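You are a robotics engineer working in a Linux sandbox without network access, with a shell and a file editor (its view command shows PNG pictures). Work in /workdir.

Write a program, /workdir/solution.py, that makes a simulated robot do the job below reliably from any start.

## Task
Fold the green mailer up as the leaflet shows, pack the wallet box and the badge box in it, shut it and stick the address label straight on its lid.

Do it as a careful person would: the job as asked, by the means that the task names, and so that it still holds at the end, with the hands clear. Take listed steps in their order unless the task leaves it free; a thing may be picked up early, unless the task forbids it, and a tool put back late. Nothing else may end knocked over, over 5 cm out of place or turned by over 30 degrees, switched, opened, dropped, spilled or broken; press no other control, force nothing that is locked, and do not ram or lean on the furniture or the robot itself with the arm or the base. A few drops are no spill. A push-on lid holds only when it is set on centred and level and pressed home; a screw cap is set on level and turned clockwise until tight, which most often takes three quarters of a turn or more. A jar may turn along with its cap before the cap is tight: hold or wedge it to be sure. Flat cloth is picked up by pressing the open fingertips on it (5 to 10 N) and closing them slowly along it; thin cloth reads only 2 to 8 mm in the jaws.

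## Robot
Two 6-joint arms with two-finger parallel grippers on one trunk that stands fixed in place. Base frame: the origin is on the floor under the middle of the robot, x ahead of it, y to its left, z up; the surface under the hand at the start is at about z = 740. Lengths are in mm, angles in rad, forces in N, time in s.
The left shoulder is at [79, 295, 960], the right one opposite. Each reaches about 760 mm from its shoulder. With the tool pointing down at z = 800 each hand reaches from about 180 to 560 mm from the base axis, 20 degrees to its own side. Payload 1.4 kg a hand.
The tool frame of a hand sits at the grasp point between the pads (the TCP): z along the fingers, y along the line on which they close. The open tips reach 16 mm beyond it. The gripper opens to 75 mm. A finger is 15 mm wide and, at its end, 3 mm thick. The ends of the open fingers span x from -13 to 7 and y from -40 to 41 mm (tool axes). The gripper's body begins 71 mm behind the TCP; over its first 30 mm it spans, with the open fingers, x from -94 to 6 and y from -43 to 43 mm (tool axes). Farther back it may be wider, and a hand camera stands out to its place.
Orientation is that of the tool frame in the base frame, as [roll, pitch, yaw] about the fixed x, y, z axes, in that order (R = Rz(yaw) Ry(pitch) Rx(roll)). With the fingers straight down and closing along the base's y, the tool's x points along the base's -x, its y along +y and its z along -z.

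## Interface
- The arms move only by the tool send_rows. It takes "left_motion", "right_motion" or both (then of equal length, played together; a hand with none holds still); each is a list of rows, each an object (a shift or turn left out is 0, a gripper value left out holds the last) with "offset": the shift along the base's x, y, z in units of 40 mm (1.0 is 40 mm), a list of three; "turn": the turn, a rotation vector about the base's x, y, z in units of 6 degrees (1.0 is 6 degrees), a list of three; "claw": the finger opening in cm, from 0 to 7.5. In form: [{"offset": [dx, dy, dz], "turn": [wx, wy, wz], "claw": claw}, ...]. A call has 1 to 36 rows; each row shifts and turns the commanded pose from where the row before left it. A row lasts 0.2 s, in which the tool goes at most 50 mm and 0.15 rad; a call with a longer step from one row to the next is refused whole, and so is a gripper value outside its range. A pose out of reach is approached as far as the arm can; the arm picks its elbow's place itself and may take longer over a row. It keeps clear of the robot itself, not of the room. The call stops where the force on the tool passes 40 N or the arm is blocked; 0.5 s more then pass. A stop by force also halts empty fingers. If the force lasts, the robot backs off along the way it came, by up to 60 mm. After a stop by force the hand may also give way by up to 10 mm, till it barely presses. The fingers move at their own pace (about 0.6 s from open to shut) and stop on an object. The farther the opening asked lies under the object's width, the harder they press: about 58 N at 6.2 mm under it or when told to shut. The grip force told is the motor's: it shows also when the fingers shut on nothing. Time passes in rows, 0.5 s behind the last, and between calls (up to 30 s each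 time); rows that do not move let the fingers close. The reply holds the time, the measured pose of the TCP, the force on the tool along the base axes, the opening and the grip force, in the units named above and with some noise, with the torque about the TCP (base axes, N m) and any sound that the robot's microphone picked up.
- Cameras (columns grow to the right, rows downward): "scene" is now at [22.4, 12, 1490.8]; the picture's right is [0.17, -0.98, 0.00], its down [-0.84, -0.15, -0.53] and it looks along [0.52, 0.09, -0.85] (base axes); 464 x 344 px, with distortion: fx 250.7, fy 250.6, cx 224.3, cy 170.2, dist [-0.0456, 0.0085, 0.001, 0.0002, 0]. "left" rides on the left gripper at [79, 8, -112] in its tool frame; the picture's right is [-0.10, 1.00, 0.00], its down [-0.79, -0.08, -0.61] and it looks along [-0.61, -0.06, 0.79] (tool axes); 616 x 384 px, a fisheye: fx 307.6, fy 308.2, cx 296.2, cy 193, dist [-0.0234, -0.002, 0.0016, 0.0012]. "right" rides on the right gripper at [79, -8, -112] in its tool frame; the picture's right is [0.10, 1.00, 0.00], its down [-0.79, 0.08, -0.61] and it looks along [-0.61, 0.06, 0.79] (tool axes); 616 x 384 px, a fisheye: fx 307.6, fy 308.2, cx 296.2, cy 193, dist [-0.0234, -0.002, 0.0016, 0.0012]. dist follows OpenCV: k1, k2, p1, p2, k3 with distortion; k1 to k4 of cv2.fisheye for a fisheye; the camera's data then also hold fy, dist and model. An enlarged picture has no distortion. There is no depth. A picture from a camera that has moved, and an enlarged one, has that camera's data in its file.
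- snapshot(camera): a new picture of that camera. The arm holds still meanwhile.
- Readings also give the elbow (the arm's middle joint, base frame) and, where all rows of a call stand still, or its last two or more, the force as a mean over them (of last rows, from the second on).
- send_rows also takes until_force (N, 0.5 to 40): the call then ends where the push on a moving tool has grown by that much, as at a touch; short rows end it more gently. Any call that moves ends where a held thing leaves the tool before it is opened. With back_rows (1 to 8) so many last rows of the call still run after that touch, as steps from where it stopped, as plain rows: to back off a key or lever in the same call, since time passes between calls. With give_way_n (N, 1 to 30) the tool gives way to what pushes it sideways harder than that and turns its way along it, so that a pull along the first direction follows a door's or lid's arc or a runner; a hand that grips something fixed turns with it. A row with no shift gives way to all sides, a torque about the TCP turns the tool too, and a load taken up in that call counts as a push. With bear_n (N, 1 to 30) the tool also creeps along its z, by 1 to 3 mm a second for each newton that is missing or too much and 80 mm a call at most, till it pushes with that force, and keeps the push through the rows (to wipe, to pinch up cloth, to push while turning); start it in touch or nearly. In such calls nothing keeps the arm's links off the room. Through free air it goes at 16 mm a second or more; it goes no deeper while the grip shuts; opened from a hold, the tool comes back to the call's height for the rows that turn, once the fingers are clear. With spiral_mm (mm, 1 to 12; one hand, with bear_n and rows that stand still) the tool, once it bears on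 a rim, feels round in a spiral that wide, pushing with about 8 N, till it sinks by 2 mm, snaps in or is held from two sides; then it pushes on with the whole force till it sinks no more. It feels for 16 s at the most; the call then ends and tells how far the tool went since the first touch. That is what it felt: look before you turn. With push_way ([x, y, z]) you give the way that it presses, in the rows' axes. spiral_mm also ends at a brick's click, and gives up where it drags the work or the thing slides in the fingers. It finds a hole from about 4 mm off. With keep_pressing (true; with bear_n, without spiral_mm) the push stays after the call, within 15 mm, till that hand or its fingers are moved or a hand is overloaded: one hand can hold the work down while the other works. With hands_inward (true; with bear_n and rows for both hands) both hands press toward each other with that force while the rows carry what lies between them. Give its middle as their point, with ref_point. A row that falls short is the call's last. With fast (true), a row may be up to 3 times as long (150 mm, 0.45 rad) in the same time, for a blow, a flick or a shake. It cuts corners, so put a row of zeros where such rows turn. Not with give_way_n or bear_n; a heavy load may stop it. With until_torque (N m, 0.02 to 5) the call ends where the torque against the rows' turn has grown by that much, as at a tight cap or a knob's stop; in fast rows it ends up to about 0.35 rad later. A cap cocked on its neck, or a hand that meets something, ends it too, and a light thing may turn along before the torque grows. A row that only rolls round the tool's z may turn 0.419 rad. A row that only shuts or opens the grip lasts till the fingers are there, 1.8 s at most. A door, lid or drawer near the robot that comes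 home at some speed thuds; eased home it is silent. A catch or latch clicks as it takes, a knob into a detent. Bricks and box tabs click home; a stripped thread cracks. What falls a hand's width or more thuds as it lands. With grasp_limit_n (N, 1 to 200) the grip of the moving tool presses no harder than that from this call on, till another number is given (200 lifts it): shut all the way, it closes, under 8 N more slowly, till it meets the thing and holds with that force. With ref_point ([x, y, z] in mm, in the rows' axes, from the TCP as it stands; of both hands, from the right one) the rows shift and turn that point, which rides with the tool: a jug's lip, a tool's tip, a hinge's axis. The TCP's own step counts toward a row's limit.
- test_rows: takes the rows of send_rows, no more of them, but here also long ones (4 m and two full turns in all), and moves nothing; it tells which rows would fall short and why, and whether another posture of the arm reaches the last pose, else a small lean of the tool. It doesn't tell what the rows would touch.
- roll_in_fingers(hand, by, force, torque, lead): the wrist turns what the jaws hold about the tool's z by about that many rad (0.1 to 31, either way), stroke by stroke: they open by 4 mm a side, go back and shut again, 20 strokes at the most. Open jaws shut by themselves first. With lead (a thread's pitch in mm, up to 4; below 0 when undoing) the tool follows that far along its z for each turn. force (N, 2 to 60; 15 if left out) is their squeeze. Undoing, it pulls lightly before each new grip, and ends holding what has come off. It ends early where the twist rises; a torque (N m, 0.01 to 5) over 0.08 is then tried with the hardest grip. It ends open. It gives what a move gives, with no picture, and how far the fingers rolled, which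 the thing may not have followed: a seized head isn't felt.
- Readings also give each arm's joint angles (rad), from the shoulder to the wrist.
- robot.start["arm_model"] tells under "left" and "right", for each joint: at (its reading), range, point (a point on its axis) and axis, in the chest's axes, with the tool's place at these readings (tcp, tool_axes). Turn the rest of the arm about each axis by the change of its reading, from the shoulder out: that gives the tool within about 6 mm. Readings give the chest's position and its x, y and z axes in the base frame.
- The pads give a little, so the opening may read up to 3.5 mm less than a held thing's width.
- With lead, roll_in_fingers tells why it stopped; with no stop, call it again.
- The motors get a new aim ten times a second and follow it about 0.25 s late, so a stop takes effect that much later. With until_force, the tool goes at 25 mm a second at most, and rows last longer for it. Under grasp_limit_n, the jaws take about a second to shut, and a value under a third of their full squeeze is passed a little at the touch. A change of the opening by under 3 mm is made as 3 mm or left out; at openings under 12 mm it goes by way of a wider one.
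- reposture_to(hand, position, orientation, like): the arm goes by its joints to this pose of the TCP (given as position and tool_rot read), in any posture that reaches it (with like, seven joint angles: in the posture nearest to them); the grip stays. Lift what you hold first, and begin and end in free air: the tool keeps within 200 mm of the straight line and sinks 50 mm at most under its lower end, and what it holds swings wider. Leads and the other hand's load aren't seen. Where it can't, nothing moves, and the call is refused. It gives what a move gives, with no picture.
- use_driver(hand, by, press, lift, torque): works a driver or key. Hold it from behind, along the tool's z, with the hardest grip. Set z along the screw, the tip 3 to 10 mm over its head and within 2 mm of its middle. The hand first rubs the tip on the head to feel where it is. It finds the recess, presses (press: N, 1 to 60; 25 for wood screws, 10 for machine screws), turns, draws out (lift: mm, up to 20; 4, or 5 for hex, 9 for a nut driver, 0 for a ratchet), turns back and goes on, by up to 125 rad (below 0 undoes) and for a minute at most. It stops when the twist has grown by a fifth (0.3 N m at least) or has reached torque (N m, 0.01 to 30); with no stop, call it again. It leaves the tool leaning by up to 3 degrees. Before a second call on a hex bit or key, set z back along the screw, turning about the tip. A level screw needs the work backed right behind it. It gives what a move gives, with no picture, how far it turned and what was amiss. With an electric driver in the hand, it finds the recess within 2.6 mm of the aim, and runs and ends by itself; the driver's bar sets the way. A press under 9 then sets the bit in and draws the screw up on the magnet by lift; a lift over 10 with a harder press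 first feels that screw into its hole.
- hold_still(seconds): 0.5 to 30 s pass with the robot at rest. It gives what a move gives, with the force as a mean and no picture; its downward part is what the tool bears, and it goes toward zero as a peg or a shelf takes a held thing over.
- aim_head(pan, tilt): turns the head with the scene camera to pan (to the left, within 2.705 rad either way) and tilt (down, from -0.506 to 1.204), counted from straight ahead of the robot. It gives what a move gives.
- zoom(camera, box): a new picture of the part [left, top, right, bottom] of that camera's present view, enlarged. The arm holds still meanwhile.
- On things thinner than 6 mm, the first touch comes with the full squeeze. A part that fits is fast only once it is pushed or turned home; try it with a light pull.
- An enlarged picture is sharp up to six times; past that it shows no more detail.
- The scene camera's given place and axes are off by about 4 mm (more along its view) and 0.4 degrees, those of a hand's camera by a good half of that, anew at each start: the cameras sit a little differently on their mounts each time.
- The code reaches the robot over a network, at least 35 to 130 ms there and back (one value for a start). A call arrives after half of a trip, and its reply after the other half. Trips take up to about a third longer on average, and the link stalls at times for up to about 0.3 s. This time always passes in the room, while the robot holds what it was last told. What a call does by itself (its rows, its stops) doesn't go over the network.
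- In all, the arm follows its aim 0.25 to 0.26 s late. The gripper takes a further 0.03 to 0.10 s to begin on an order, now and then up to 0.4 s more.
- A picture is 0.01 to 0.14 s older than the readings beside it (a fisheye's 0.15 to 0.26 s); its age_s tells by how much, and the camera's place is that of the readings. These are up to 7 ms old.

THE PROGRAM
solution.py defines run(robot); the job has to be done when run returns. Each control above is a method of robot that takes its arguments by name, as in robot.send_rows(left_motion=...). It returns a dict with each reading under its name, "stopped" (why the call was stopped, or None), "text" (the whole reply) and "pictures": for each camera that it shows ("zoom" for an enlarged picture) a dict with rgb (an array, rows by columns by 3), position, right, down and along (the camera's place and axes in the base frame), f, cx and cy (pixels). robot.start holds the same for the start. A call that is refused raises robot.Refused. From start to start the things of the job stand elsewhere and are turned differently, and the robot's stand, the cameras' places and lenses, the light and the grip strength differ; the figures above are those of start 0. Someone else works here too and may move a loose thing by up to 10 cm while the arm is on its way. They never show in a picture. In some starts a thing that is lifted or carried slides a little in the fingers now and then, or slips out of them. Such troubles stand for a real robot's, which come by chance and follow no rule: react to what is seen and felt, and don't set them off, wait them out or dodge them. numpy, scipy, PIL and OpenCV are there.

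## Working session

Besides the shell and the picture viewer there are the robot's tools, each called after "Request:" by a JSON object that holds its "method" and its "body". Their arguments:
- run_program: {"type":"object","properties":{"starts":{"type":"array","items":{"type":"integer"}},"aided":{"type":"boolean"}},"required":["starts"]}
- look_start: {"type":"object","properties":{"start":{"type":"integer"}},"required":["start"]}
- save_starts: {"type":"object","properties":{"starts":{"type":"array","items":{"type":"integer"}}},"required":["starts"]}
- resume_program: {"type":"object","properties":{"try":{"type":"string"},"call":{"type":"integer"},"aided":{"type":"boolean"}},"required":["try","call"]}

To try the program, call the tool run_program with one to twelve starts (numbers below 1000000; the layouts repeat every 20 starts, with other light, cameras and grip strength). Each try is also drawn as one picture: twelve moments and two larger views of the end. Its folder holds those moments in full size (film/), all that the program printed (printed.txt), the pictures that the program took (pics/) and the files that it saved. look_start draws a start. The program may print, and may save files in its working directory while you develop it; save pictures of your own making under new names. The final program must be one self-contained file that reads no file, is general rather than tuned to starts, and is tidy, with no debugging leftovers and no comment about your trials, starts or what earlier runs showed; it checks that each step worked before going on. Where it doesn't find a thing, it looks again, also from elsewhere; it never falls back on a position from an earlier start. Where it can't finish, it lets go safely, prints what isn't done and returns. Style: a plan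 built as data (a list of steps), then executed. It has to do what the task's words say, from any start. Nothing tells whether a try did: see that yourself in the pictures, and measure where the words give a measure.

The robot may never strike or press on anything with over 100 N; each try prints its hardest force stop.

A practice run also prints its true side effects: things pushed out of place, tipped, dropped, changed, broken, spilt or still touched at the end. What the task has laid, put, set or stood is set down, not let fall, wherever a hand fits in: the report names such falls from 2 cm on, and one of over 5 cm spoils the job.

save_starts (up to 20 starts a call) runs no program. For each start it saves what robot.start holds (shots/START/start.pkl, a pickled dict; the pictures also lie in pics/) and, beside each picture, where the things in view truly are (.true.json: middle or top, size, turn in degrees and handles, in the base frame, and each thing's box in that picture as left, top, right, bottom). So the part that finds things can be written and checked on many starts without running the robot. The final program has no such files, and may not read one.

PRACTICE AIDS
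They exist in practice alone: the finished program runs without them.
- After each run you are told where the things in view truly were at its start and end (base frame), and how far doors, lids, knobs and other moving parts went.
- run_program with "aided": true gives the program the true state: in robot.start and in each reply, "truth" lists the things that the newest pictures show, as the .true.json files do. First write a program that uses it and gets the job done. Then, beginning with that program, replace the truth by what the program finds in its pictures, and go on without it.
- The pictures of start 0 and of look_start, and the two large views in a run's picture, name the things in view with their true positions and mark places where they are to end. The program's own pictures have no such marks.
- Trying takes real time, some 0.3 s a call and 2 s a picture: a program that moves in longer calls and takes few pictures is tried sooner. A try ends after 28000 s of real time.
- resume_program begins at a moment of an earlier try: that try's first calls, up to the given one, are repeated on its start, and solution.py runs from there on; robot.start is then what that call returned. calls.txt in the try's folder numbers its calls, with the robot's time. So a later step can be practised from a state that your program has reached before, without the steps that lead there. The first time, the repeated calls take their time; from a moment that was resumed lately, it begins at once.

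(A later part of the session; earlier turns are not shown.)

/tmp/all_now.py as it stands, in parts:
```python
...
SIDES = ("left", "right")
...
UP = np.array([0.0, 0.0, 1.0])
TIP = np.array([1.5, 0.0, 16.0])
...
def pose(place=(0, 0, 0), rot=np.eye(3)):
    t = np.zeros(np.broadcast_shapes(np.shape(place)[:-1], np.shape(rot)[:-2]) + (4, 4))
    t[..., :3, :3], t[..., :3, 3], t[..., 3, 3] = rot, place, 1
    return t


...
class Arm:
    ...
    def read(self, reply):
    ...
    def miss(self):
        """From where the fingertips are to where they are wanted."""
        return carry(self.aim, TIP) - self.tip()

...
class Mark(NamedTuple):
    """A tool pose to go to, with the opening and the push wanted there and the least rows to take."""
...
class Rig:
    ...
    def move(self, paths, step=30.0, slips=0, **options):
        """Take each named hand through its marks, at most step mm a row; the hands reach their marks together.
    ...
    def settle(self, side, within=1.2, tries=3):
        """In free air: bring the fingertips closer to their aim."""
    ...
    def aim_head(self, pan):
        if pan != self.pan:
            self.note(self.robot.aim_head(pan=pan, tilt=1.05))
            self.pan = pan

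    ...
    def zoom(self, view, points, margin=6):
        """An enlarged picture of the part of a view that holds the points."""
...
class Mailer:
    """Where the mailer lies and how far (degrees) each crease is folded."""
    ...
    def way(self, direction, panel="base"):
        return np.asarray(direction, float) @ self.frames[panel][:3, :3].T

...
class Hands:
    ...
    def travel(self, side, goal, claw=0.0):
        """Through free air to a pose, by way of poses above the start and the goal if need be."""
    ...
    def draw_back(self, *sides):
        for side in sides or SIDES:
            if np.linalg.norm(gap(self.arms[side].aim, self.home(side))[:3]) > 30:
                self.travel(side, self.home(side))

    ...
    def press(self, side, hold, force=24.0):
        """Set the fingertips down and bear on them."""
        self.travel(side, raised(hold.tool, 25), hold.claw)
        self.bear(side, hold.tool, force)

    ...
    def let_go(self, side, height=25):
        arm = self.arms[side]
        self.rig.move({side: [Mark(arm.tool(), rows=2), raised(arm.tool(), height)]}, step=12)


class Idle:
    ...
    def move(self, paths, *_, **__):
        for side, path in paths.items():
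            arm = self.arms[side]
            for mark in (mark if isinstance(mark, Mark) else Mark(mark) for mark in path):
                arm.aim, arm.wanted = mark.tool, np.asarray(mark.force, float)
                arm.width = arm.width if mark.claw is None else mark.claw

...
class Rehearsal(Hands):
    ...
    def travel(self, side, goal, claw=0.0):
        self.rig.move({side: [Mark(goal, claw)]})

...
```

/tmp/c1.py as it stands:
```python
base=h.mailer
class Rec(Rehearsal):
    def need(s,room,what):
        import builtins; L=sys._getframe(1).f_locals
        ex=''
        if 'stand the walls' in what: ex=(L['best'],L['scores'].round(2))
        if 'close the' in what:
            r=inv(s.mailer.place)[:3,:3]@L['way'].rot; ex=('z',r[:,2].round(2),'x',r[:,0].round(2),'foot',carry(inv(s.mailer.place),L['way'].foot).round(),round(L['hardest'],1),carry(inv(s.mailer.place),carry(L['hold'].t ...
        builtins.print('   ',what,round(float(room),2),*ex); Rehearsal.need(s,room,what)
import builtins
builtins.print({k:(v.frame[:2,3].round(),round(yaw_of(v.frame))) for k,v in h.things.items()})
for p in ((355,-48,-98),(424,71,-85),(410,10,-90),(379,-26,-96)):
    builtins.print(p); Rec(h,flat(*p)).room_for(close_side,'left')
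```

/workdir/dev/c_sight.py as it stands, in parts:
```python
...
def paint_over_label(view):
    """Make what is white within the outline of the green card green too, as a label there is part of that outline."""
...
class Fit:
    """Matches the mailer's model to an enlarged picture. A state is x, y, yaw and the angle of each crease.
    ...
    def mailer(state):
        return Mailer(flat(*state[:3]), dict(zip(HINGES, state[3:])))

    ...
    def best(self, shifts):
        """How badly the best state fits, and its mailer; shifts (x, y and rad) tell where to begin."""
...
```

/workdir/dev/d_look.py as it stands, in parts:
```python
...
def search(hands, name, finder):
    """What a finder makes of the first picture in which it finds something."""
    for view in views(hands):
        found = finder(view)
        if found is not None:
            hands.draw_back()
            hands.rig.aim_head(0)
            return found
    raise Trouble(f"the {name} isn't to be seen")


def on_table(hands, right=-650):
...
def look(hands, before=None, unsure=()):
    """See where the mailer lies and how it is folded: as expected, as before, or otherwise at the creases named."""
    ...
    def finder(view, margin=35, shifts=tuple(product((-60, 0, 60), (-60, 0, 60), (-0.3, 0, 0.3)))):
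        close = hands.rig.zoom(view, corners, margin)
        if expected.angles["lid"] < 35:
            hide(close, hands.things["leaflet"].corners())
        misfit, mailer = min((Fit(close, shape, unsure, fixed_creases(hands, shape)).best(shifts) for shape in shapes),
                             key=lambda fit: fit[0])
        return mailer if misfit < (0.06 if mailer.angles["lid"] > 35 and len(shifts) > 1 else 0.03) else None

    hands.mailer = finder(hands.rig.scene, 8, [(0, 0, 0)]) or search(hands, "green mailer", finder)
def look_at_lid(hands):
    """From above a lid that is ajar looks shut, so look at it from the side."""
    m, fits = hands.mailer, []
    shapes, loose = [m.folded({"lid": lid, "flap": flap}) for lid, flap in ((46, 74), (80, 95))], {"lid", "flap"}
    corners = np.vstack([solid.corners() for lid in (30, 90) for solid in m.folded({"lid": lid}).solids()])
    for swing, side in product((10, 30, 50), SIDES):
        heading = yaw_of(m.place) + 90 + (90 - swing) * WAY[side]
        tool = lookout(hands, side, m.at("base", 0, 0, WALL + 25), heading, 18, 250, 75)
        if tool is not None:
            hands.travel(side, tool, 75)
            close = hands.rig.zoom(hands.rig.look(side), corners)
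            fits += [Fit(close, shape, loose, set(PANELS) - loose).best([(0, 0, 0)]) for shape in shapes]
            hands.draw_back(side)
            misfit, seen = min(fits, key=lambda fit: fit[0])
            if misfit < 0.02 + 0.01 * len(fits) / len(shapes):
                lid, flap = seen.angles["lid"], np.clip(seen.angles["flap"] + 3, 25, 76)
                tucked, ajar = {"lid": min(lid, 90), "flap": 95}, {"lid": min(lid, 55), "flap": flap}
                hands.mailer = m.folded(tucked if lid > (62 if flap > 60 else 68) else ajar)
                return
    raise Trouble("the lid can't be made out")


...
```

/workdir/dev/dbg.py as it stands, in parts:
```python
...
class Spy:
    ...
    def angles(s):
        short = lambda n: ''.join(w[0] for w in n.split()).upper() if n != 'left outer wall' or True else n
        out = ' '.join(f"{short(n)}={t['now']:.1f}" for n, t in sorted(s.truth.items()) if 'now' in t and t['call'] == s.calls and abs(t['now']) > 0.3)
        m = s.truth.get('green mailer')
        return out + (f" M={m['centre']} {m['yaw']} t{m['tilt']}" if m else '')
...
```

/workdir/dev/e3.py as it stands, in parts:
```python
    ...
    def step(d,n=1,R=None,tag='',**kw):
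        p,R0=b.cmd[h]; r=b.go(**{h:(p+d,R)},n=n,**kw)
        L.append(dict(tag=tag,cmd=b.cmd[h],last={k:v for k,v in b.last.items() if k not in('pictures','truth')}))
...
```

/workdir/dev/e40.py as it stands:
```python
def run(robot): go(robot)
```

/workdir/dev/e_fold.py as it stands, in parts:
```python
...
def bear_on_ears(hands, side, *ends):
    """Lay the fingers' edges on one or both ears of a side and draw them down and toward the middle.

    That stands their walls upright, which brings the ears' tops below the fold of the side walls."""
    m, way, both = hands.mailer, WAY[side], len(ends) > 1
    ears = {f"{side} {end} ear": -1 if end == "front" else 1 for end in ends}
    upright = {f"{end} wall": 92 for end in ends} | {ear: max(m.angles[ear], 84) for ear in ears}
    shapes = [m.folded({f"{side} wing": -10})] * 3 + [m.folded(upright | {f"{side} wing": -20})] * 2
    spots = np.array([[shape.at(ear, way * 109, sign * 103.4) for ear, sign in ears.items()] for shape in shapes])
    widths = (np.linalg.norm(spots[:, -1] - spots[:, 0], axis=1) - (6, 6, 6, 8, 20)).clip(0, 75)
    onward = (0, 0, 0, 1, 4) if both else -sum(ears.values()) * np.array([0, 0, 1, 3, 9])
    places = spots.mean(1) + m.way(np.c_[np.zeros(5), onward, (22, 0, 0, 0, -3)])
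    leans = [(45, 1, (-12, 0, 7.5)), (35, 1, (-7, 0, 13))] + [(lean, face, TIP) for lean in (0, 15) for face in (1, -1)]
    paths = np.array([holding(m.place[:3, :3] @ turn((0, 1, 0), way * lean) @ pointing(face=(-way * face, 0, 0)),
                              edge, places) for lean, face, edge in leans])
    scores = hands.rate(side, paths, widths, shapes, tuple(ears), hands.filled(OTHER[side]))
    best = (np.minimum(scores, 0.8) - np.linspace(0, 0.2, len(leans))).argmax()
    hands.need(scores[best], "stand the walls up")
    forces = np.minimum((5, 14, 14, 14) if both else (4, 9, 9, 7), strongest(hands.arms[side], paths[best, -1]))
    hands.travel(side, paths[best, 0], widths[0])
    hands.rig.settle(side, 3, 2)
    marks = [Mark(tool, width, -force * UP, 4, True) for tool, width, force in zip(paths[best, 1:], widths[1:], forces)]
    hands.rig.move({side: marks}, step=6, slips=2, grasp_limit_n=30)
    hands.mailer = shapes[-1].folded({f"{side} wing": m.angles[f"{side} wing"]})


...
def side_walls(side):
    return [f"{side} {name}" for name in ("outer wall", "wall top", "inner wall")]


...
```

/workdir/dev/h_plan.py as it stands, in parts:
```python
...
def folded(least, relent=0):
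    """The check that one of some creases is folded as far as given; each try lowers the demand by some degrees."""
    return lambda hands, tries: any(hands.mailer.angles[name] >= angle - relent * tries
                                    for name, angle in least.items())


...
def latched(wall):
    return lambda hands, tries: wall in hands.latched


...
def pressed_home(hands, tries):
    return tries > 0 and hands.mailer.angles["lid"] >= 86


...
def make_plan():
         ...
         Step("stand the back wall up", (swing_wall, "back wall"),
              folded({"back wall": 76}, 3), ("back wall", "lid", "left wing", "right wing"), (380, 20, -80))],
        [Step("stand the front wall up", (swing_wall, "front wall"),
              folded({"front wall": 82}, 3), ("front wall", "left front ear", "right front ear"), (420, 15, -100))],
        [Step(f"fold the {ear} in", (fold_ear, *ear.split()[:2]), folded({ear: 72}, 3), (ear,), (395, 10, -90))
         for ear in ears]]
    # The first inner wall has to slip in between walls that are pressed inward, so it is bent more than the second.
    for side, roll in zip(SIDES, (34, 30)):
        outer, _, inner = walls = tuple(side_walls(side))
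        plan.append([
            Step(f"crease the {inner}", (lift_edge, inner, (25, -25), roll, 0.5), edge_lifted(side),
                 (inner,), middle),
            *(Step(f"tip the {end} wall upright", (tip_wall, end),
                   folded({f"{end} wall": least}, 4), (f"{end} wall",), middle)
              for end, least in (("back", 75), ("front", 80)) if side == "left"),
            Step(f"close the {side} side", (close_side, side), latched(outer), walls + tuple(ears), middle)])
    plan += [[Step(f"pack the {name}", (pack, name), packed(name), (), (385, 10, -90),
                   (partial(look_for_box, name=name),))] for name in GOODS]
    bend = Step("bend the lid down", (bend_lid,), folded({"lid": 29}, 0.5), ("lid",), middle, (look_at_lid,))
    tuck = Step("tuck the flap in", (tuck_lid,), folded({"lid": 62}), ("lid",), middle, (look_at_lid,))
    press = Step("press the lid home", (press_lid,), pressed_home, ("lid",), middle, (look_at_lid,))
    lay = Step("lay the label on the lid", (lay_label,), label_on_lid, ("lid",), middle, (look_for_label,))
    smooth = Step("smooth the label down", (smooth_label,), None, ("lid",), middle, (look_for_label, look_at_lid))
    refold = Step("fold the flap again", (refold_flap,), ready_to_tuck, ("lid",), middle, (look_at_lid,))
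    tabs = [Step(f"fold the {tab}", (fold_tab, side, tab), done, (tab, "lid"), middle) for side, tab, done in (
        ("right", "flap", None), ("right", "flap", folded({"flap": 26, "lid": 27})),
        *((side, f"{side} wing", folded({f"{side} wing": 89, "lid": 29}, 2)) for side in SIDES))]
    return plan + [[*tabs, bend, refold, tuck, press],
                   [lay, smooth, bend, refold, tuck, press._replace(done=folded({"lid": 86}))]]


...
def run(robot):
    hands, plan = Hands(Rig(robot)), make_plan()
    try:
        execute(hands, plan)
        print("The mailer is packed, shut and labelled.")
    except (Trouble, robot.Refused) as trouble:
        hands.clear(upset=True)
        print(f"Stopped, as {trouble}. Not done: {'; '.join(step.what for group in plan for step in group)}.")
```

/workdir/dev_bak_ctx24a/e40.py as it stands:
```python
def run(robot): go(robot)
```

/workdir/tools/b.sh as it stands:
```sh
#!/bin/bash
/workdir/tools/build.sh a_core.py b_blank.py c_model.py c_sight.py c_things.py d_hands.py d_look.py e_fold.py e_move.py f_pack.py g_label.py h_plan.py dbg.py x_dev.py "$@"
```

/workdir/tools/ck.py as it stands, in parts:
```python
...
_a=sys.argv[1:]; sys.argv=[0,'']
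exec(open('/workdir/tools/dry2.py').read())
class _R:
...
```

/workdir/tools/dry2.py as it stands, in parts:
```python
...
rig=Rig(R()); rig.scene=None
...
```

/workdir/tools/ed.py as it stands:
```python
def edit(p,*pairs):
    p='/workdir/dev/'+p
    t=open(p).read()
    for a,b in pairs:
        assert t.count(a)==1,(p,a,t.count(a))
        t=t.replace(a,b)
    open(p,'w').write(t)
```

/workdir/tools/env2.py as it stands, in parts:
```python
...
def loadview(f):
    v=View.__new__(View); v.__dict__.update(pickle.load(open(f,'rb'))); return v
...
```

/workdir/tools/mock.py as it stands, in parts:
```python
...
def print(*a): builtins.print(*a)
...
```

```bash
cd /workdir; cat > /tmp/ed2.py <<'E'
import sys; sys.path.insert(0,'/workdir/tools')
from ed import edit
edit('d_look.py',
('''            hands.draw_back()
            hands.rig.aim_head(0)
            return found
''','''            hands.draw_back()
            if hands.rig.pan:
                hands.rig.aim_head(0)
                hands.rig.look("scene")
            return found
'''),
('''        return mailer if misfit < (0.06 if mailer.angles["lid"] > 35 and len(shifts) > 1 else 0.03) else None
''','''        shaded = max(expected.angles["lid"], mailer.angles["lid"]) > 25
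        return mailer if misfit < (0.085 if shaded and len(shifts) > 1 else 0.03) else None
'''),
('''            close = hands.rig.zoom(hands.rig.look(side), corners)
''','''            close = hands.rig.zoom(hands.rig.look(side), corners)
            if hands.stuck is not None:
                paint_over_label(close)
'''))
edit('h_plan.py',
('''    return tries > 0 and hands.mailer.angles["lid"] >= 86
''','''    """Even a lid that looks shut holds only once it is pressed, and the work on the label loosens it again."""
    return tries > 0 and hands.mailer.angles["lid"] >= 89 - tries
'''),
('''        outer, _, inner = walls = tuple(side_walls(side))
''','''        outer, _, inner = side_walls(side)
'''),
('latched(outer), walls + tuple(ears), middle)','latched(outer), (outer, inner, *ears), middle)'),
('folded({"lid": 29}, 0.5)','folded({"lid": 29}, 3)'),
('''    return plan + [[*tabs, bend, refold, tuck, press],
                   [lay, smooth, bend, refold, tuck, press._replace(done=folded({"lid": 86}))]]
''','''    return plan + [[*tabs, bend, refold, tuck, press], [lay, smooth, bend, refold, tuck, press]]
'''),
('''        print(f"Stopped, as {trouble}. Not done: {'; '.join(step.what for group in plan for step in group)}.")''',
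'''        left = dict.fromkeys(step.what for group in plan for step in group)
        print(f"Stopped, as {trouble}. Not done: {'; '.join(left)}.")'''))
edit('e_fold.py',
('''    leans = [(45, 1, (-12, 0, 7.5)), (35, 1, (-7, 0, 13))] + [(lean, face, TIP) for lean in (0, 15) for face in (1, -1)]
''','''    leans = [(lean, 1, (-12, 0, 7.5)) for lean in (45, 35)] + [(lean, face, TIP) for lean in (0, 15) for face in (1, -1)]
'''),
('''    hands.travel(side, paths[best, 0], widths[0])
    hands.rig.settle(side, 3, 2)
    marks = [Mark(tool, width, -force * UP, 4, True) for tool, width, force in zip(paths[best, 1:], widths[1:], forces)]
    hands.rig.move({side: marks}, step=6, slips=2, grasp_limit_n=30)
''','''    for deeper in (0, 7):
        above, *tools = pose(m.way((-way * deeper, 0, 0))) @ paths[best]
        hands.travel(side, above, widths[0])
        hands.rig.settle(side, 3, 2)
        marks = [Mark(tool, width, -force * UP, 4, True) for tool, width, force in zip(tools, widths[1:], forces)]
        hands.rig.move({side: marks}, step=6, slips=2, grasp_limit_n=30)
        if deeper or hands.arms[side].miss()[2] < 20:
            break
        hands.let_go(side, 50)
'''))
E
python3 /tmp/ed2.py; tools/b.sh e40.py; awk 'length>120' dev/[a-h]_*.py | grep -v core_v1 | head; python3 tools/ck.py 122_start821/311 "$(cat /tmp/c1.py)" 2>&1 | grep -E 'stand|^\(' | cut -c1-200
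cat > /tmp/t7.py <<'E'
exec(open('/workdir/tools/env2.py').read())
import multiprocessing as mp
ears=[f"{s} {e} ear" for s in SIDES for e in ("front","back")]
def job(a):
    d,n,tr=a
    f=sorted(g for g in glob.glob(f'/workdir/runs/{d}/*SEEN.view') if int(os.path.basename(g)[:3])>n)[0]
    v=loadview(f); m=Mailer(*v.mailer).folded(dict(zip(side_walls('left'),(55,50,65))))
    out=[]
    for un in (side_walls('left'),side_walls('left')[::2]):
        for sh in (m,m.folded(dict(zip(side_walls('left'),(0,0,12))))):
            c,k=Fit(v,sh,(*un,*ears),set()).best([(0,0,0)]); out.append((round(float(c),4),*[round(k.angles[w]) for w in side_walls('left')]))
    return d,tr,out
with mp.Pool(2) as P:
    for r in P.imap(job,[('120_start817',340,(43,49,13)),('113_start715',305,(43,50,13)),('112_start612',355,(49,31,77)),('122_start821',320,'?')]): print(*r)
E
cd /tmp; OMP_NUM_THREADS=1 python3 /tmp/t7.py; grep SEEN /workdir/runs/122_start821/log.txt | tail -1
```

```text
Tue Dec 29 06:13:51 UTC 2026
    leans = [(lean, 1, (-12, 0, 7.5)) for lean in (45, 35)] + [(lean, face, TIP) for lean in (0, 15) for face in (1, -1)]
(355, -48, -98)
    stand the walls up 0.39 0 [ 0.4  0.4 -0.4 -0.8  0.3 -0.3]
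(424, 71, -85)
    stand the walls up 0.58 0 [ 0.6  0.6  0.  -0.8  0.4 -0.3]
(410, 10, -90)
    stand the walls up 0.54 4 [-1.4 -0.6  0.1 -0.8  0.5 -0.3]
(379, -26, -96)
    stand the walls up 0.24 4 [-0.5 -0.8 -0.3 -0.8  0.2 -0.3]
120_start817 (43, 49, 13) [(0.0041, 45, 102, 97), (0.0059, 47, 42, 19), (0.0042, 43, 50, 13), (0.0064, 51, 3, 52)]
113_start715 (43, 50, 13) [(0.0067, 51, 105, 99), (0.0081, 54, 18, 30), (0.0044, 45, 52, 7), (0.0092, 57, 3, 42)]
112_start612 (49, 31, 77) [(0.0048, 48, 49, 63), (0.0062, 53, 10, 97), (0.0048, 48, 52, 59), (0.006, 53, -2, 108)]
122_start821 ? [(0.0046, 54, 51, 63), (0.005, 58, 9, 110), (0.0045, 54, 51, 63), (0.0053, 59, -1, 118)]
SEEN LFE=82 LBE=84(77) LOW=53 LWT=60(53) LIW=59 RFE=63? [436.  72.] -80 [438.0, 70.0, 741.0] -80.0 fit 4,5
```

```bash
cd /workdir; grep -n "leans = " -A4 -B12 dev/e_fold.py; cat tools/final.sh; wc -l dev/*.py
```

```text
214-def bear_on_ears(hands, side, *ends):
215-    """Lay the fingers' edges on one or both ears of a side and draw them down and toward the middle.
216-
217-    That stands their walls upright, which brings the ears' tops below the fold of the side walls."""
218-    m, way, both = hands.mailer, WAY[side], len(ends) > 1
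219-    ears = {f"{side} {end} ear": -1 if end == "front" else 1 for end in ends}
220-    upright = {f"{end} wall": 92 for end in ends} | {ear: max(m.angles[ear], 84) for ear in ears}
221-    shapes = [m.folded({f"{side} wing": -10})] * 3 + [m.folded(upright | {f"{side} wing": -20})] * 2
222-    spots = np.array([[shape.at(ear, way * 109, sign * 103.4) for ear, sign in ears.items()] for shape in shapes])
223-    widths = (np.linalg.norm(spots[:, -1] - spots[:, 0], axis=1) - (6, 6, 6, 8, 20)).clip(0, 75)
224-    onward = (0, 0, 0, 1, 4) if both else -sum(ears.values()) * np.array([0, 0, 1, 3, 9])
225-    places = spots.mean(1) + m.way(np.c_[np.zeros(5), onward, (22, 0, 0, 0, -3)])
226:    leans = [(lean, 1, (-12, 0, 7.5)) for lean in (45, 35)] + [(lean, face, TIP) for lean in (0, 15) for face in (1, -1)]
227-    paths = np.array([holding(m.place[:3, :3] @ turn((0, 1, 0), way * lean) @ pointing(face=(-way * face, 0, 0)),
228-                              edge, places) for lean, face, edge in leans])
229-    scores = hands.rate(side, paths, widths, shapes, tuple(ears), hands.filled(OTHER[side]))
230-    best = (np.minimum(scores, 0.8) - np.linspace(0, 0.2, len(leans))).argmax()
--
303-    marks = [Mark(tool, width, m.way((-way * push, 0, 0)), gradual=True)
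304-             for tool, width, push in zip(paths[best], widths, (0, 0, 1, 2, 3, 0, 0))]
305-    hands.travel(side, marks[0].tool, widths[0])
306-    hands.rig.move({side: marks[1:5]}, step=8, grasp_limit_n=25)
307-    hands.rig.wait(9)
308-    hands.rig.move({side: marks[5:]}, step=8)
309-    hands.mailer = shapes[-1]
310-
311-
312-def on_wall_top(mailer, side):
313-    """Poses that bear on the top of a closed side wall: with the fingers' sloping edge, and then with their tips."""
314-    way = WAY[side]
315:    leans = [(45, 1, (-12, 0, 7.5)), (35, 1, (-7, 0, 13))] + [(lean, face, TIP) for lean in (15, 0) for face in (1, -1)]
316-    return np.array([holding(mailer.place[:3, :3] @ turn(UP, yaw) @ turn((0, 1, 0), way * lean)
317-                             @ pointing(face=(-way * face, 0, 0)), edge, mailer.at("base", way * 78, -7, 62))
318-                     for lean, face, edge in leans for yaw in (0, -25, 25)])
319-
#!/bin/bash
/workdir/tools/build.sh a_core.py b_blank.py c_model.py c_sight.py c_things.py d_hands.py d_look.py e_fold.py e_move.py f_pack.py g_label.py h_plan.py
   497 dev/a_core.py
   378 dev/a_core_v1.py
   156 dev/b_blank.py
   201 dev/c_model.py
   171 dev/c_sight.py
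    88 dev/c_things.py
    42 dev/cal_dev.py
   217 dev/d_hands.py
   252 dev/d_look.py
    56 dev/dbg.py
    24 dev/e1.py
    33 dev/e10.py
    37 dev/e11.py
    14 dev/e12.py
    40 dev/e13.py
    29 dev/e14.py
     7 dev/e15.py
     8 dev/e16.py
    25 dev/e17.py
     9 dev/e18.py
    20 dev/e19.py
    34 dev/e2.py
    13 dev/e20.py
    17 dev/e21.py
     8 dev/e22.py
     3 dev/e23.py
    25 dev/e24.py
    12 dev/e25.py
    11 dev/e26.py
    25 dev/e27.py
    19 dev/e28.py
    11 dev/e29.py
    27 dev/e3.py
     5 dev/e30.py
    10 dev/e31.py
     7 dev/e32.py
     5 dev/e33.py
    15 dev/e34.py
    16 dev/e35.py
    19 dev/e36.py
    22 dev/e37.py
    23 dev/e38.py
    51 dev/e4.py
     1 dev/e40.py
    42 dev/e41.py
    51 dev/e42.py
    38 dev/e43.py
    50 dev/e44.py
     6 dev/e45.py
     7 dev/e46.py
    30 dev/e5.py
    36 dev/e6.py
    34 dev/e7.py
    25 dev/e8.py
    24 dev/e9.py
   404 dev/e_fold.py
   152 dev/e_move.py
   270 dev/f_pack.py
   158 dev/g_label.py
   154 dev/h_plan.py
    29 dev/kin0.py
    55 dev/lib0.py
    66 dev/old_bear.py
    13 dev/old_clamp.py
   130 dev/x_dev.py
    27 dev/x_help.py
  4484 total
```

```bash
cd /workdir; python3 - <<'E'
import sys; sys.path.insert(0,'/workdir/tools')
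from ed import edit
edit('e_fold.py',("""    leans = [(lean, 1, (-12, 0, 7.5)) for lean in (45, 35)] + [(lean, face, TIP) for lean in (0, 15) for face in (1, -1)]
""","""    leans = [(lean, 1, (-12, 0, 7.5)) for lean in (45, 35)]
    leans += [(lean, face, TIP) for lean in (0, 15) for face in (1, -1)]
"""))
E
tools/b.sh e40.py; nproc; cat tools/mock.py | head -60
```

```text
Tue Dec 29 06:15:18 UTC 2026
2
# fuzz the whole plan against a fake robot: python3 tools/mock.py layout seed
import sys
_a=sys.argv[1:]; sys.argv=[0,'']
exec(open('/workdir/tools/dry2.py').read())
exec(open('/workdir/tools/full.py').read().split('def come_over')[0])
n,seed=int(_a[0]),int(_a[1]); P=float(_a[2]) if len(_a)>2 else 0.01; rng=np.random.default_rng(seed)
def stack():
    f=sys._getframe(); out={}
    while f: out.setdefault(f.f_code.co_name,f); f=f.f_back
    return out
class Fake:
    class Refused(Exception): pass
    start=st
    def __init__(s):
        s.pose={k:pose(st[k+'_position'],Rotation.from_euler('xyz',st[k+'_tool_rot']).as_matrix()) for k in SIDES}; s.w={k:75. for k in SIDES}
    def reply(s,text='',stopped=None):
        r={'text':text,'stopped':stopped}
        for k in SIDES: r|={k+'_position':s.pose[k][:3,3].tolist(),k+'_tool_rot':Rotation.from_matrix(s.pose[k][:3,:3]).as_euler('xyz').tolist(),k+'_width':s.w[k],k+'_joint angles':[0]*7,k+'_contact_force':[0,0,0]}
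        return r
    def send_rows(s,**k):
        json.dumps(k); S=stack(); ms={d:k[d+'_motion'] for d in SIDES if d+'_motion' in k}; N=len(next(iter(ms.values()))); assert 1<=N<=36 and all(len(m)==N for m in ms.values())
        ev=rng.choice(['','stop','short','slip'],p=[1-3*P,P,P,P]); last=int(rng.integers(1,N+1)) if ev else N; who=rng.choice(list(ms))
        for d,m in ms.items():
            for i,r in enumerate(m[:last]):
                step=np.r_[np.multiply(r['offset'],40),np.radians(np.multiply(r['turn'],6))]; assert np.linalg.norm(step[:3])<=50 and np.linalg.norm(step[3:])<=.15
                if ev=='short' and i==last-1 and d==who: lack=step/2; step=step/2
                s.pose[d]=nudged(s.pose[d],step)
                if 'claw' in r:
                    assert 0<=r['claw']<=7.5+1e-9,r; s.w[d]=r['claw']*10
                    if 'crease' in S and 'way' in S['crease'].f_locals: s.w[d]=max(s.w[d],S['crease'].f_locals['way'].reach+1) if 'travel' not in S else s.w[d]
                    if 'carry_box' in S and 'travel' not in S: s.w[d]=max(s.w[d],S['carry_box'].f_locals['width'])
        if ev=='stop': return s.reply('',f'stopped in row {last} ({who} hand): force')
        if ev=='slip': return s.reply('',f'stopped in row {last} ({who} hand): the held thing left the tool')
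        if ev=='short': return s.reply(f"{who} hand out of reach, approached as far as the arm can: row {last} (row {last}: the arm would meet the robot's body; short by {np.linalg.norm(lack[:3]):.1f} mm and {np.linalg.norm(lack[3:]):.3f} rad)")
        return s.reply('a click' if 'roll_wall' in S and S['roll_wall'].f_lineno and 'go' in S and len(S["go"].f_locals["path"] or ())>15 and rng.random()<.5 else '')
    def hold_still(s,seconds): return s.reply()
    def aim_head(s,**k): return s.reply()
    def reposture_to(s,**k): json.dumps(k); return s.reply()
l=LAY[n]; L,F=feeder(n)
def find_blank(h):
    h.things={'feeder':F,'label':block('label',L,np.add(LABEL,(10,10,4)),low=-6),'leaflet':block('leaflet',flat(max(NEAR[n]+450,l[3]+297+60),l[4],-90),(430,120,290))}
    for k,p in zip(GOODS,(l[6:8],l[8:10])): h.things[k]=block(k,flat(*p,rng.uniform(0,180)),GOODS[k])
    h.mailer=Mailer(flat(*l[3:6])); h.near=NEAR[n]; h.left=LEFT[n]; h.label=L; h.rig.scene=None
nothing=lambda *a,**k:None
calibrate=find_label=find_boxes=look_at_lid=nothing
def come_over(h,n,tool,claw): h.travel('left',tool,claw); return np.eye(4)
def aim_label(h,pinch,pitch): return h.mailer.place@ON_LID
def close_look(h,v,solid,*a): return solid.frame
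def look_for_box(h,name):
    if stack()['attempt'].f_locals.get('through',True): h.floor+=18; del h.things[name]
def look(h,before=None,unsure=()):
    a=dict(h.mailer.angles)
    if before is not None:
        S=stack()['attempt'].f_locals
        if S.get('through',True) and 'close' not in S['step'].what: a|=AFTER.get(S['step'].what,{})
    h.mailer=Mailer(h.mailer.place,{k:np.float64(v) for k,v in a.items()})
VERB[0]=False
_miss=Arm.miss
Arm.miss=lambda a:_miss(a)*(0 if sys._getframe(1).f_code.co_name in('tuck_lid','fold_tab') and rng.random()<.7 else 1)
def look_at_lid(h):
```

```bash
cd /workdir; cat dev/h_plan.py; sed -n 205,404p dev/e_fold.py
```

```text
# ---------------------------------------------------------------- the plan

class Step(NamedTuple):
    """Something to do: the act with its arguments, and how to see and to tell that it is done.

    done gets the hands and the number of tries made; without it, a step is done once its act has gone through.
    creases are those that the act may change, place (x, y, yaw) is where the mailer lies best for it,
    and see lists the looks that follow it, besides that at the mailer."""
    what: str
    act: tuple
    done: object = None
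    creases: tuple = ()
    place: tuple = None
    see: tuple = ()
    tries: int = 4


def folded(least, relent=0):
    """The check that one of some creases is folded as far as given; each try lowers the demand by some degrees."""
    return lambda hands, tries: any(hands.mailer.angles[name] >= angle - relent * tries
                                    for name, angle in least.items())


def edge_lifted(side):
    """The check that a finger can get under a side's outer edge, or that its wall is up already."""
    def check(hands, tries):
        height = hands.mailer.at(f"{side} inner wall", WAY[side] * 206, 0)[2] - TABLE
        return height >= 10 - 3.5 * tries or hands.mailer.angles[f"{side} outer wall"] >= 15
    return check


def parked(name):
    return lambda hands, tries: parking(hands, name, hands.things[name].frame[:3, 3]) < 25 * (1 + tries)


def packed(name):
    return lambda hands, tries: name not in hands.things


def latched(wall):
    return lambda hands, tries: wall in hands.latched


def ready_to_tuck(hands, tries):
    lid, flap = hands.mailer.angles["lid"], hands.mailer.angles["flap"]
    return lid >= 62 or (lid <= 50 + 3 * tries and flap >= 57 - 2 * tries)


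def pressed_home(hands, tries):
    """Even a lid that looks shut holds only once it is pressed, and the work on the label loosens it again."""
    return tries > 0 and hands.mailer.angles["lid"] >= 89 - tries


def label_on_lid(hands, tries):
    return hands.stuck is not None


def make_plan():
    """The steps in groups. Within a group, a step that has come undone is done again."""
    middle, ears = (410, 10, -90), [f"{side} {end} ear" for side in SIDES for end in ("front", "back")]
    plan = [
        [Step("find the things and where the hands truly are", (survey,))],
        [Step(f"slide the {name} aside", (park, name), parked(name), see=(find_boxes,)) for name in GOODS],
        [Step("crease the front wall", (lift_edge, "front wall", (-30, 30, -45, 45), 45),
              folded({"front wall": 18}, 1), ("front wall",), (365, 20, -80)),
         Step("crease the left wing", (lift_edge, "left wing", (14,), 40),
              folded({"left wing": 15, "back wall": 30}, 1), ("left wing",), (365, 20, -80)),
         Step("stand the back wall up", (swing_wall, "back wall"),
              folded({"back wall": 76}, 3), ("back wall", "lid", "left wing", "right wing"), (380, 20, -80))],
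        [Step("stand the front wall up", (swing_wall, "front wall"),
              folded({"front wall": 82}, 3), ("front wall", "left front ear", "right front ear"), (420, 15, -100))],
        [Step(f"fold the {ear} in", (fold_ear, *ear.split()[:2]), folded({ear: 72}, 3), (ear,), (395, 10, -90))
         for ear in ears]]
    # The first inner wall has to slip in between walls that are pressed inward, so it is bent more than the second.
    for side, roll in zip(SIDES, (34, 30)):
        outer, _, inner = side_walls(side)
        plan.append([
            Step(f"crease the {inner}", (lift_edge, inner, (25, -25), roll, 0.5), edge_lifted(side),
                 (inner,), middle),
            *(Step(f"tip the {end} wall upright", (tip_wall, end),
                   folded({f"{end} wall": least}, 4), (f"{end} wall",), middle)
              for end, least in (("back", 75), ("front", 80)) if side == "left"),
            Step(f"close the {side} side", (close_side, side), latched(outer), (outer, inner, *ears), middle)])
    plan += [[Step(f"pack the {name}", (pack, name), packed(name), (), (385, 10, -90),
                   (partial(look_for_box, name=name),))] for name in GOODS]
    bend = Step("bend the lid down", (bend_lid,), folded({"lid": 29}, 3), ("lid",), middle, (look_at_lid,))
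    tuck = Step("tuck the flap in", (tuck_lid,), folded({"lid": 62}), ("lid",), middle, (look_at_lid,))
    press = Step("press the lid home", (press_lid,), pressed_home, ("lid",), middle, (look_at_lid,))
    lay = Step("lay the label on the lid", (lay_label,), label_on_lid, ("lid",), middle, (look_for_label,))
    smooth = Step("smooth the label down", (smooth_label,), None, ("lid",), middle, (look_for_label, look_at_lid))
    refold = Step("fold the flap again", (refold_flap,), ready_to_tuck, ("lid",), middle, (look_at_lid,))
    tabs = [Step(f"fold the {tab}", (fold_tab, side, tab), done, (tab, "lid"), middle) for side, tab, done in (
        ("right", "flap", None), ("right", "flap", folded({"flap": 26, "lid": 27})),
        *((side, f"{side} wing", folded({f"{side} wing": 89, "lid": 29}, 2)) for side in SIDES))]
    return plan + [[*tabs, bend, refold, tuck, press], [lay, smooth, bend, refold, tuck, press]]


def survey(hands):
    hands.rig.move({side: [Mark(hands.home(side), 0)] * 2 for side in SIDES})
    find_blank(hands)
    calibrate(hands)
    find_label(hands)
    find_boxes(hands)


def attempt(hands, step):
    """Try a step once and look at what came of it. Tells whether its act went through."""
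    before, through = hands.mailer, True
    try:
        for _ in range(4):
            if step.place is None or hands.pinch or not make_room(hands, step.place, *step.act):
                break
            hands.clear()
            look(hands)
        before = hands.mailer
        step.act[0](hands, *step.act[1:])
    except Trouble as trouble:
        print(f"Trying to {step.what}: {trouble}.")
        through = False
    hands.clear(upset=not through)
    if before is not None:
        look(hands, before, step.creases)
    for see in step.see:
        see(hands)
    return through


def execute(hands, plan):
    """Work the groups off, taking each from the plan when all its steps are done."""
    while plan:
        tries, through = dict.fromkeys((step.what for step in plan[0]), 0), set()
        while step := next((step for step in plan[0] if not (
                step.done(hands, tries[step.what]) if step.done else step.what in through)), None):
            if tries[step.what] == step.tries:
                raise Trouble(f"{step.tries} tries to {step.what} have failed")
            for arm in hands.arms.values():
                arm.shunned = arm.shunned if tries[step.what] else []
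            tries[step.what] += 1
            if attempt(hands, step):
                through.add(step.what)
        del plan[0]


def run(robot):
    hands, plan = Hands(Rig(robot)), make_plan()
    try:
        execute(hands, plan)
        print("The mailer is packed, shut and labelled.")
    except (Trouble, robot.Refused) as trouble:
        hands.clear(upset=True)
        left = dict.fromkeys(step.what for group in plan for step in group)
        print(f"Stopped, as {trouble}. Not done: {'; '.join(left)}.")
    reached = np.maximum.accumulate([a for a, _ in steps])
    wall = f"{end} wall"
    stages = [on_panel(m, {ear: a, wall: m.angles[wall] - np.interp(a, (85, 125), (0, 6))}, ear,
                       way * 116, sign * np.interp(far, (30, 85, 125), (67, 72, 67)), off)
              for (a, off), far in zip(steps, reached)]
    spots = [(-way * x, y) for x in (25, 45, 5) for y in (0, -20, 20)]
    push(hands, side, stages, spots, f"fold the {ear}", back=2)


def bear_on_ears(hands, side, *ends):
    """Lay the fingers' edges on one or both ears of a side and draw them down and toward the middle.

    That stands their walls upright, which brings the ears' tops below the fold of the side walls."""
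    m, way, both = hands.mailer, WAY[side], len(ends) > 1
    ears = {f"{side} {end} ear": -1 if end == "front" else 1 for end in ends}
    upright = {f"{end} wall": 92 for end in ends} | {ear: max(m.angles[ear], 84) for ear in ears}
    shapes = [m.folded({f"{side} wing": -10})] * 3 + [m.folded(upright | {f"{side} wing": -20})] * 2
    spots = np.array([[shape.at(ear, way * 109, sign * 103.4) for ear, sign in ears.items()] for shape in shapes])
    widths = (np.linalg.norm(spots[:, -1] - spots[:, 0], axis=1) - (6, 6, 6, 8, 20)).clip(0, 75)
    onward = (0, 0, 0, 1, 4) if both else -sum(ears.values()) * np.array([0, 0, 1, 3, 9])
    places = spots.mean(1) + m.way(np.c_[np.zeros(5), onward, (22, 0, 0, 0, -3)])
    leans = [(lean, 1, (-12, 0, 7.5)) for lean in (45, 35)]
    leans += [(lean, face, TIP) for lean in (0, 15) for face in (1, -1)]
    paths = np.array([holding(m.place[:3, :3] @ turn((0, 1, 0), way * lean) @ pointing(face=(-way * face, 0, 0)),
                              edge, places) for lean, face, edge in leans])
    scores = hands.rate(side, paths, widths, shapes, tuple(ears), hands.filled(OTHER[side]))
    best = (np.minimum(scores, 0.8) - np.linspace(0, 0.2, len(leans))).argmax()
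    hands.need(scores[best], "stand the walls up")
    forces = np.minimum((5, 14, 14, 14) if both else (4, 9, 9, 7), strongest(hands.arms[side], paths[best, -1]))
    for deeper in (0, 7):
        above, *tools = pose(m.way((-way * deeper, 0, 0))) @ paths[best]
        hands.travel(side, above, widths[0])
        hands.rig.settle(side, 3, 2)
        marks = [Mark(tool, width, -force * UP, 4, True) for tool, width, force in zip(tools, widths[1:], forces)]
        hands.rig.move({side: marks}, step=6, slips=2, grasp_limit_n=30)
        if deeper or hands.arms[side].miss()[2] < 20:
            break
        hands.let_go(side, 50)
    hands.mailer = shapes[-1].folded({f"{side} wing": m.angles[f"{side} wing"]})


def tip_wall(hands, end):
    """Folding its ears leaves a wall leaning back, by the friction in its crease. Tip it upright once."""
    bear_on_ears(hands, "right", end)
    hands.rig.wait(3)
    hands.let_go("right", 35)
    hands.mailer = hands.mailer.folded({f"{end} wall": 80})


# The way of the jaws that close a side. Each mark holds the inner fingertip's place (outward from the outer wall's
# crease and above the table), the hand's tilt, the opening, and the push downward and inward.
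# The fingertip doesn't slide on the card under load, so it keeps its distance from the crease that is to fold.
WALL_UNDER = [(140, 16, 50, 0, 0, 0), (127, 7, 50, 0, 0, 0), (108, 7, 50, 0, 0, 0), (104, 20, 50, 0, 0, 0),
              (97, 39, 50, 0, 0, 0), (79, 67, 48, 10, 0, 0), (48, 91, 46, 20, 0, 0.5), (4, 103, 44, 20, 0, 1),
              (50, 90, 46, 20, 0, 0)]
WALL_BEHIND = [(90, 58, 48, 20, 0, 0), (66, 40, 50, 20, 0, 0), (48, 61, 48, 30, 0, 0.5), (22, 75, 46, 44, 0, 1)]
# Pushed close above the wall's top and drawn away from it, it is this that folds, and not the inner wall.
WALL_OVER = [(-8, 77, 46, 50, 0, 2), (-18, 76, 44, 52, 1, 3.5), (-27, 73, 40, 54, 2.5, 3), (-35, 68, 35, 56, 3, 2),
             (-42, 62, 30, 58, 3.5, 0.5), (-39, 69, 33, 56, 2, 0)]
# The flat of the finger folds the wall's top as far as it goes; its spring then drives the tab down into the slot.
WALL_IRON = [(-30, 67, 45, 46, 1, 2), (-21, 61, 55, 39, 2, 2), (-21, 56, 55, 39, 6, 2), (-21, 50, 55, 39, 18, 2),
             (-22, 48, 55, 41, 22, 1)]
WALL_EASE = [(-21, 66, 55, 41, 0, 0), (-21, 72, 55, 41, 0, 0), (-21, 71, 55, 41, 1, 0)]
WALL_DOWN = [(-28, 52, 35, 37, 2, 2), (-33, 40, 10, 35, 2, 1), (-33, 28, 0, 35, 3, 0), (-22, 22, 0, 24, 2, 0),
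             (-14, 18, 0, 16, 2, 0), (-8.5, 14, 0, 0, 3, 0)]
WALL_AGAIN = [(-11, 13, 0, 14, 1, 0), (-8.5, 12, 0, 0, 3, 0)]
WALL_UP = [(-14, 13, 0, 16, 0, 0), (-25, 24, 0, 27, 0, 1), (-35, 46, 12, 38, 0, 2), (-37, 63, 32, 46, 0, 2)]
WALL_OFF = [(-22, 58, 55, 41, 0, 0), (-22, 74, 55, 58, 0, 0), (8, 105, 50, 58, 0, 0)]


def wall_marks(way, path, hardest=0):
    return [Mark(way.tool(x, z, -tilt, width or 10), width, -min(down, hardest) * UP - inward * way.out,
                 1 + 2 * bool(down), bool(width)) for x, z, tilt, width, down, inward in path]


def side_walls(side):
    return [f"{side} {name}" for name in ("outer wall", "wall top", "inner wall")]


def closed_side(side):
    return (*side_walls(side), f"{side} front ear", f"{side} back ear")


def tuck_ears(hands, side):
    """Push both ears of a side far in with the open fingers, or they would jam the rising wall."""
    m, way, ears = hands.mailer, WAY[side], [f"{side} front ear", f"{side} back ear"]
    start = min(m.angles[ear] for ear in ears)
    moments = [(start, start - 25, 30), (start, start - 15, 0), (90, 90, 0), (115, 115, 0), (140, 140, 0), (90, 80, 0),
               (85, 70, 30)]
    shapes = [m.folded(dict.fromkeys(ears, angle)) for angle, _, _ in moments]
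    ends = np.array([[m.folded({ear: angle}).at(ear, way * 114, y, -4) + height * UP for ear, y in zip(ears, (-72, 72))]
                     for _, angle, height in moments])
    widths = np.linalg.norm(ends[:, 1] - ends[:, 0], axis=1).clip(30, 55) - 2
    paths = np.array([holding(m.place[:3, :3] @ turn((1, 0, 0), slant) @ turn((0, 1, 0), way * lean)
                              @ pointing(face=(way * face, 0, 0)), TIP, ends.mean(1))
                      for slant in (0, 6) for lean, face in ((46, 1), (40, 1), (35, -1), (45, -1), (25, -1))])
    scores = hands.rate(side, paths, widths, shapes, ears, hands.filled(OTHER[side]))
    best = (np.minimum(scores, 0.8) - np.linspace(0, 0.1, len(paths))).argmax()
    hands.need(scores[best], f"push the {side} ears in")
    marks = [Mark(tool, width, m.way((-way * push, 0, 0)), gradual=True)
             for tool, width, push in zip(paths[best], widths, (0, 0, 1, 2, 3, 0, 0))]
    hands.travel(side, marks[0].tool, widths[0])
    hands.rig.move({side: marks[1:5]}, step=8, grasp_limit_n=25)
    hands.rig.wait(9)
    hands.rig.move({side: marks[5:]}, step=8)
    hands.mailer = shapes[-1]


def on_wall_top(mailer, side):
    """Poses that bear on the top of a closed side wall: with the fingers' sloping edge, and then with their tips."""
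    way = WAY[side]
    leans = [(45, 1, (-12, 0, 7.5)), (35, 1, (-7, 0, 13))] + [(lean, face, TIP) for lean in (15, 0) for face in (1, -1)]
    return np.array([holding(mailer.place[:3, :3] @ turn(UP, yaw) @ turn((0, 1, 0), way * lean)
                             @ pointing(face=(-way * face, 0, 0)), edge, mailer.at("base", way * 78, -7, 62))
                     for lean, face, edge in leans for yaw in (0, -25, 25)])


def wall_hold(hands, side, other):
    """The best pose in which to bear on a closed side wall, and its ease."""
    tools = on_wall_top(hands.mailer, side)
    scores = hands.rate(side, np.stack([raised(tools, 25), tools], 1), 0, touched=closed_side(side), other=other)
    best = (np.minimum(scores, 0.8) - np.linspace(0, 0.2, len(scores))).argmax()
    return Mark(tools[best], 0), scores[best]


def squared(side):
    return dict.fromkeys((*closed_side(side), "front wall", "back wall"), 89)


def close_side(hands, side):
    """Close a side, which is done when its tab has clicked. A wall that stays upright only lacks a push on its top."""
    rig, rise = hands.rig, hands.mailer.angles[f"{side} outer wall"]
    if rise < 35:
        rig.heard = ""
    elif rise > 80 and "click" not in rig.heard:
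        hold, room = wall_hold(hands, side, None)
        hands.need(room, f"press on the {side} wall")
        hands.draw_back(OTHER[side])
        hands.press(side, hold, 15)
        hands.let_go(side)
    try:
        if "click" not in rig.heard:
            roll_wall(hands, side)
    finally:
        if "click" in rig.heard:
            hands.mailer = hands.mailer.folded(squared(side))
            hands.latched |= set(squared(side))


def roll_wall(hands, side):
    """Raise a side wall, fold it over the ears and squeeze it till its tab clicks into the floor."""
    m, rig, holder, walls = hands.mailer, hands.rig, OTHER[side], side_walls(side)
    flat_yet = bool(m.angles[walls[0]] < 35)
    rise = WALL_UNDER * flat_yet + WALL_BEHIND + WALL_OVER
    shut, whole = m.folded(squared(side) | {f"{side} wing": -15}), rise + WALL_IRON + WALL_DOWN + WALL_OFF
    spots = [(-WAY[side] * x, y) for x in (25, 10, 40, 55) for y in (0, -20, 20)]
    shapes, options = [m] * (len(rise) - 7) + [shut] * (len(whole) - len(rise) + 7), []
    second = m.angles[f"{holder} outer wall"] > 80
    for _, score, way in straddles(hands, side, walls[0], (0, -10, 10), lambda way: wall_marks(way, whole),
                                   shapes, (*closed_side(side), "table", "base"))[:8]:
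        marks = wall_marks(way, whole[len(rise) - 8:])
        filled = np.vstack([filling(hands.arms[side], *mark[:2]) for mark in marks])
        hold, room = wall_hold(hands, holder, filled) if second else hands.find_hold(holder, spots, [m], filled)
        hardest = 1.1 * strongest(hands.arms[side], wall_marks(way, WALL_IRON)[-1].tool)
        options.append((min(score, room, (hardest - 14) / 7, 0.9), -len(options), way, hardest, hold))
        if options[-1][0] >= 0.9:
            break
    score, _, way, hardest, hold = max(options, key=lambda option: option[:2])
    hands.need(score, f"close the {side} side")

    def go(path, step=6):
        rig.move({side: wall_marks(way, path, hardest)}, step=step, slips=5, grasp_limit_n=30)

    def brace():
        hands.mailer = m.folded(dict(zip(walls, (90, 40, 45))))
        hands.let_go(holder)
        bear_on_ears(hands, holder, "front", "back")

    hands.draw_back(side)
    hands.press(holder, hold, 17 if second else 24)
    if second and flat_yet and min(m.angles[ear] for ear in closed_side(side)[3:]) < 83:
        tuck_ears(hands, side)
    hands.travel(side, *wall_marks(way, rise)[0][:2])
    go(rise[1:], 8)
    if not second:
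        brace()
    go(WALL_IRON)
    if not second and "click" not in rig.heard and -20 < hands.arms[side].miss()[2] < -1.5:
        # The inner wall has landed on the front wall's edge. Let that lean back till the inner wall is past it.
        hands.let_go(holder)
        hands.press(holder, hands.find_hold(holder, on_side_wall(-WAY[side]), [], hands.filled(side), 66)[0])
        go(WALL_EASE + WALL_IRON[1:3])
        brace()
        go(WALL_IRON[3:])
    for _ in range(3):
        if "click" in rig.heard:
            break
        rig.wait(9)
        go(WALL_DOWN + 2 * WALL_AGAIN + WALL_UP + WALL_IRON)
    go(WALL_OFF, 10)
```

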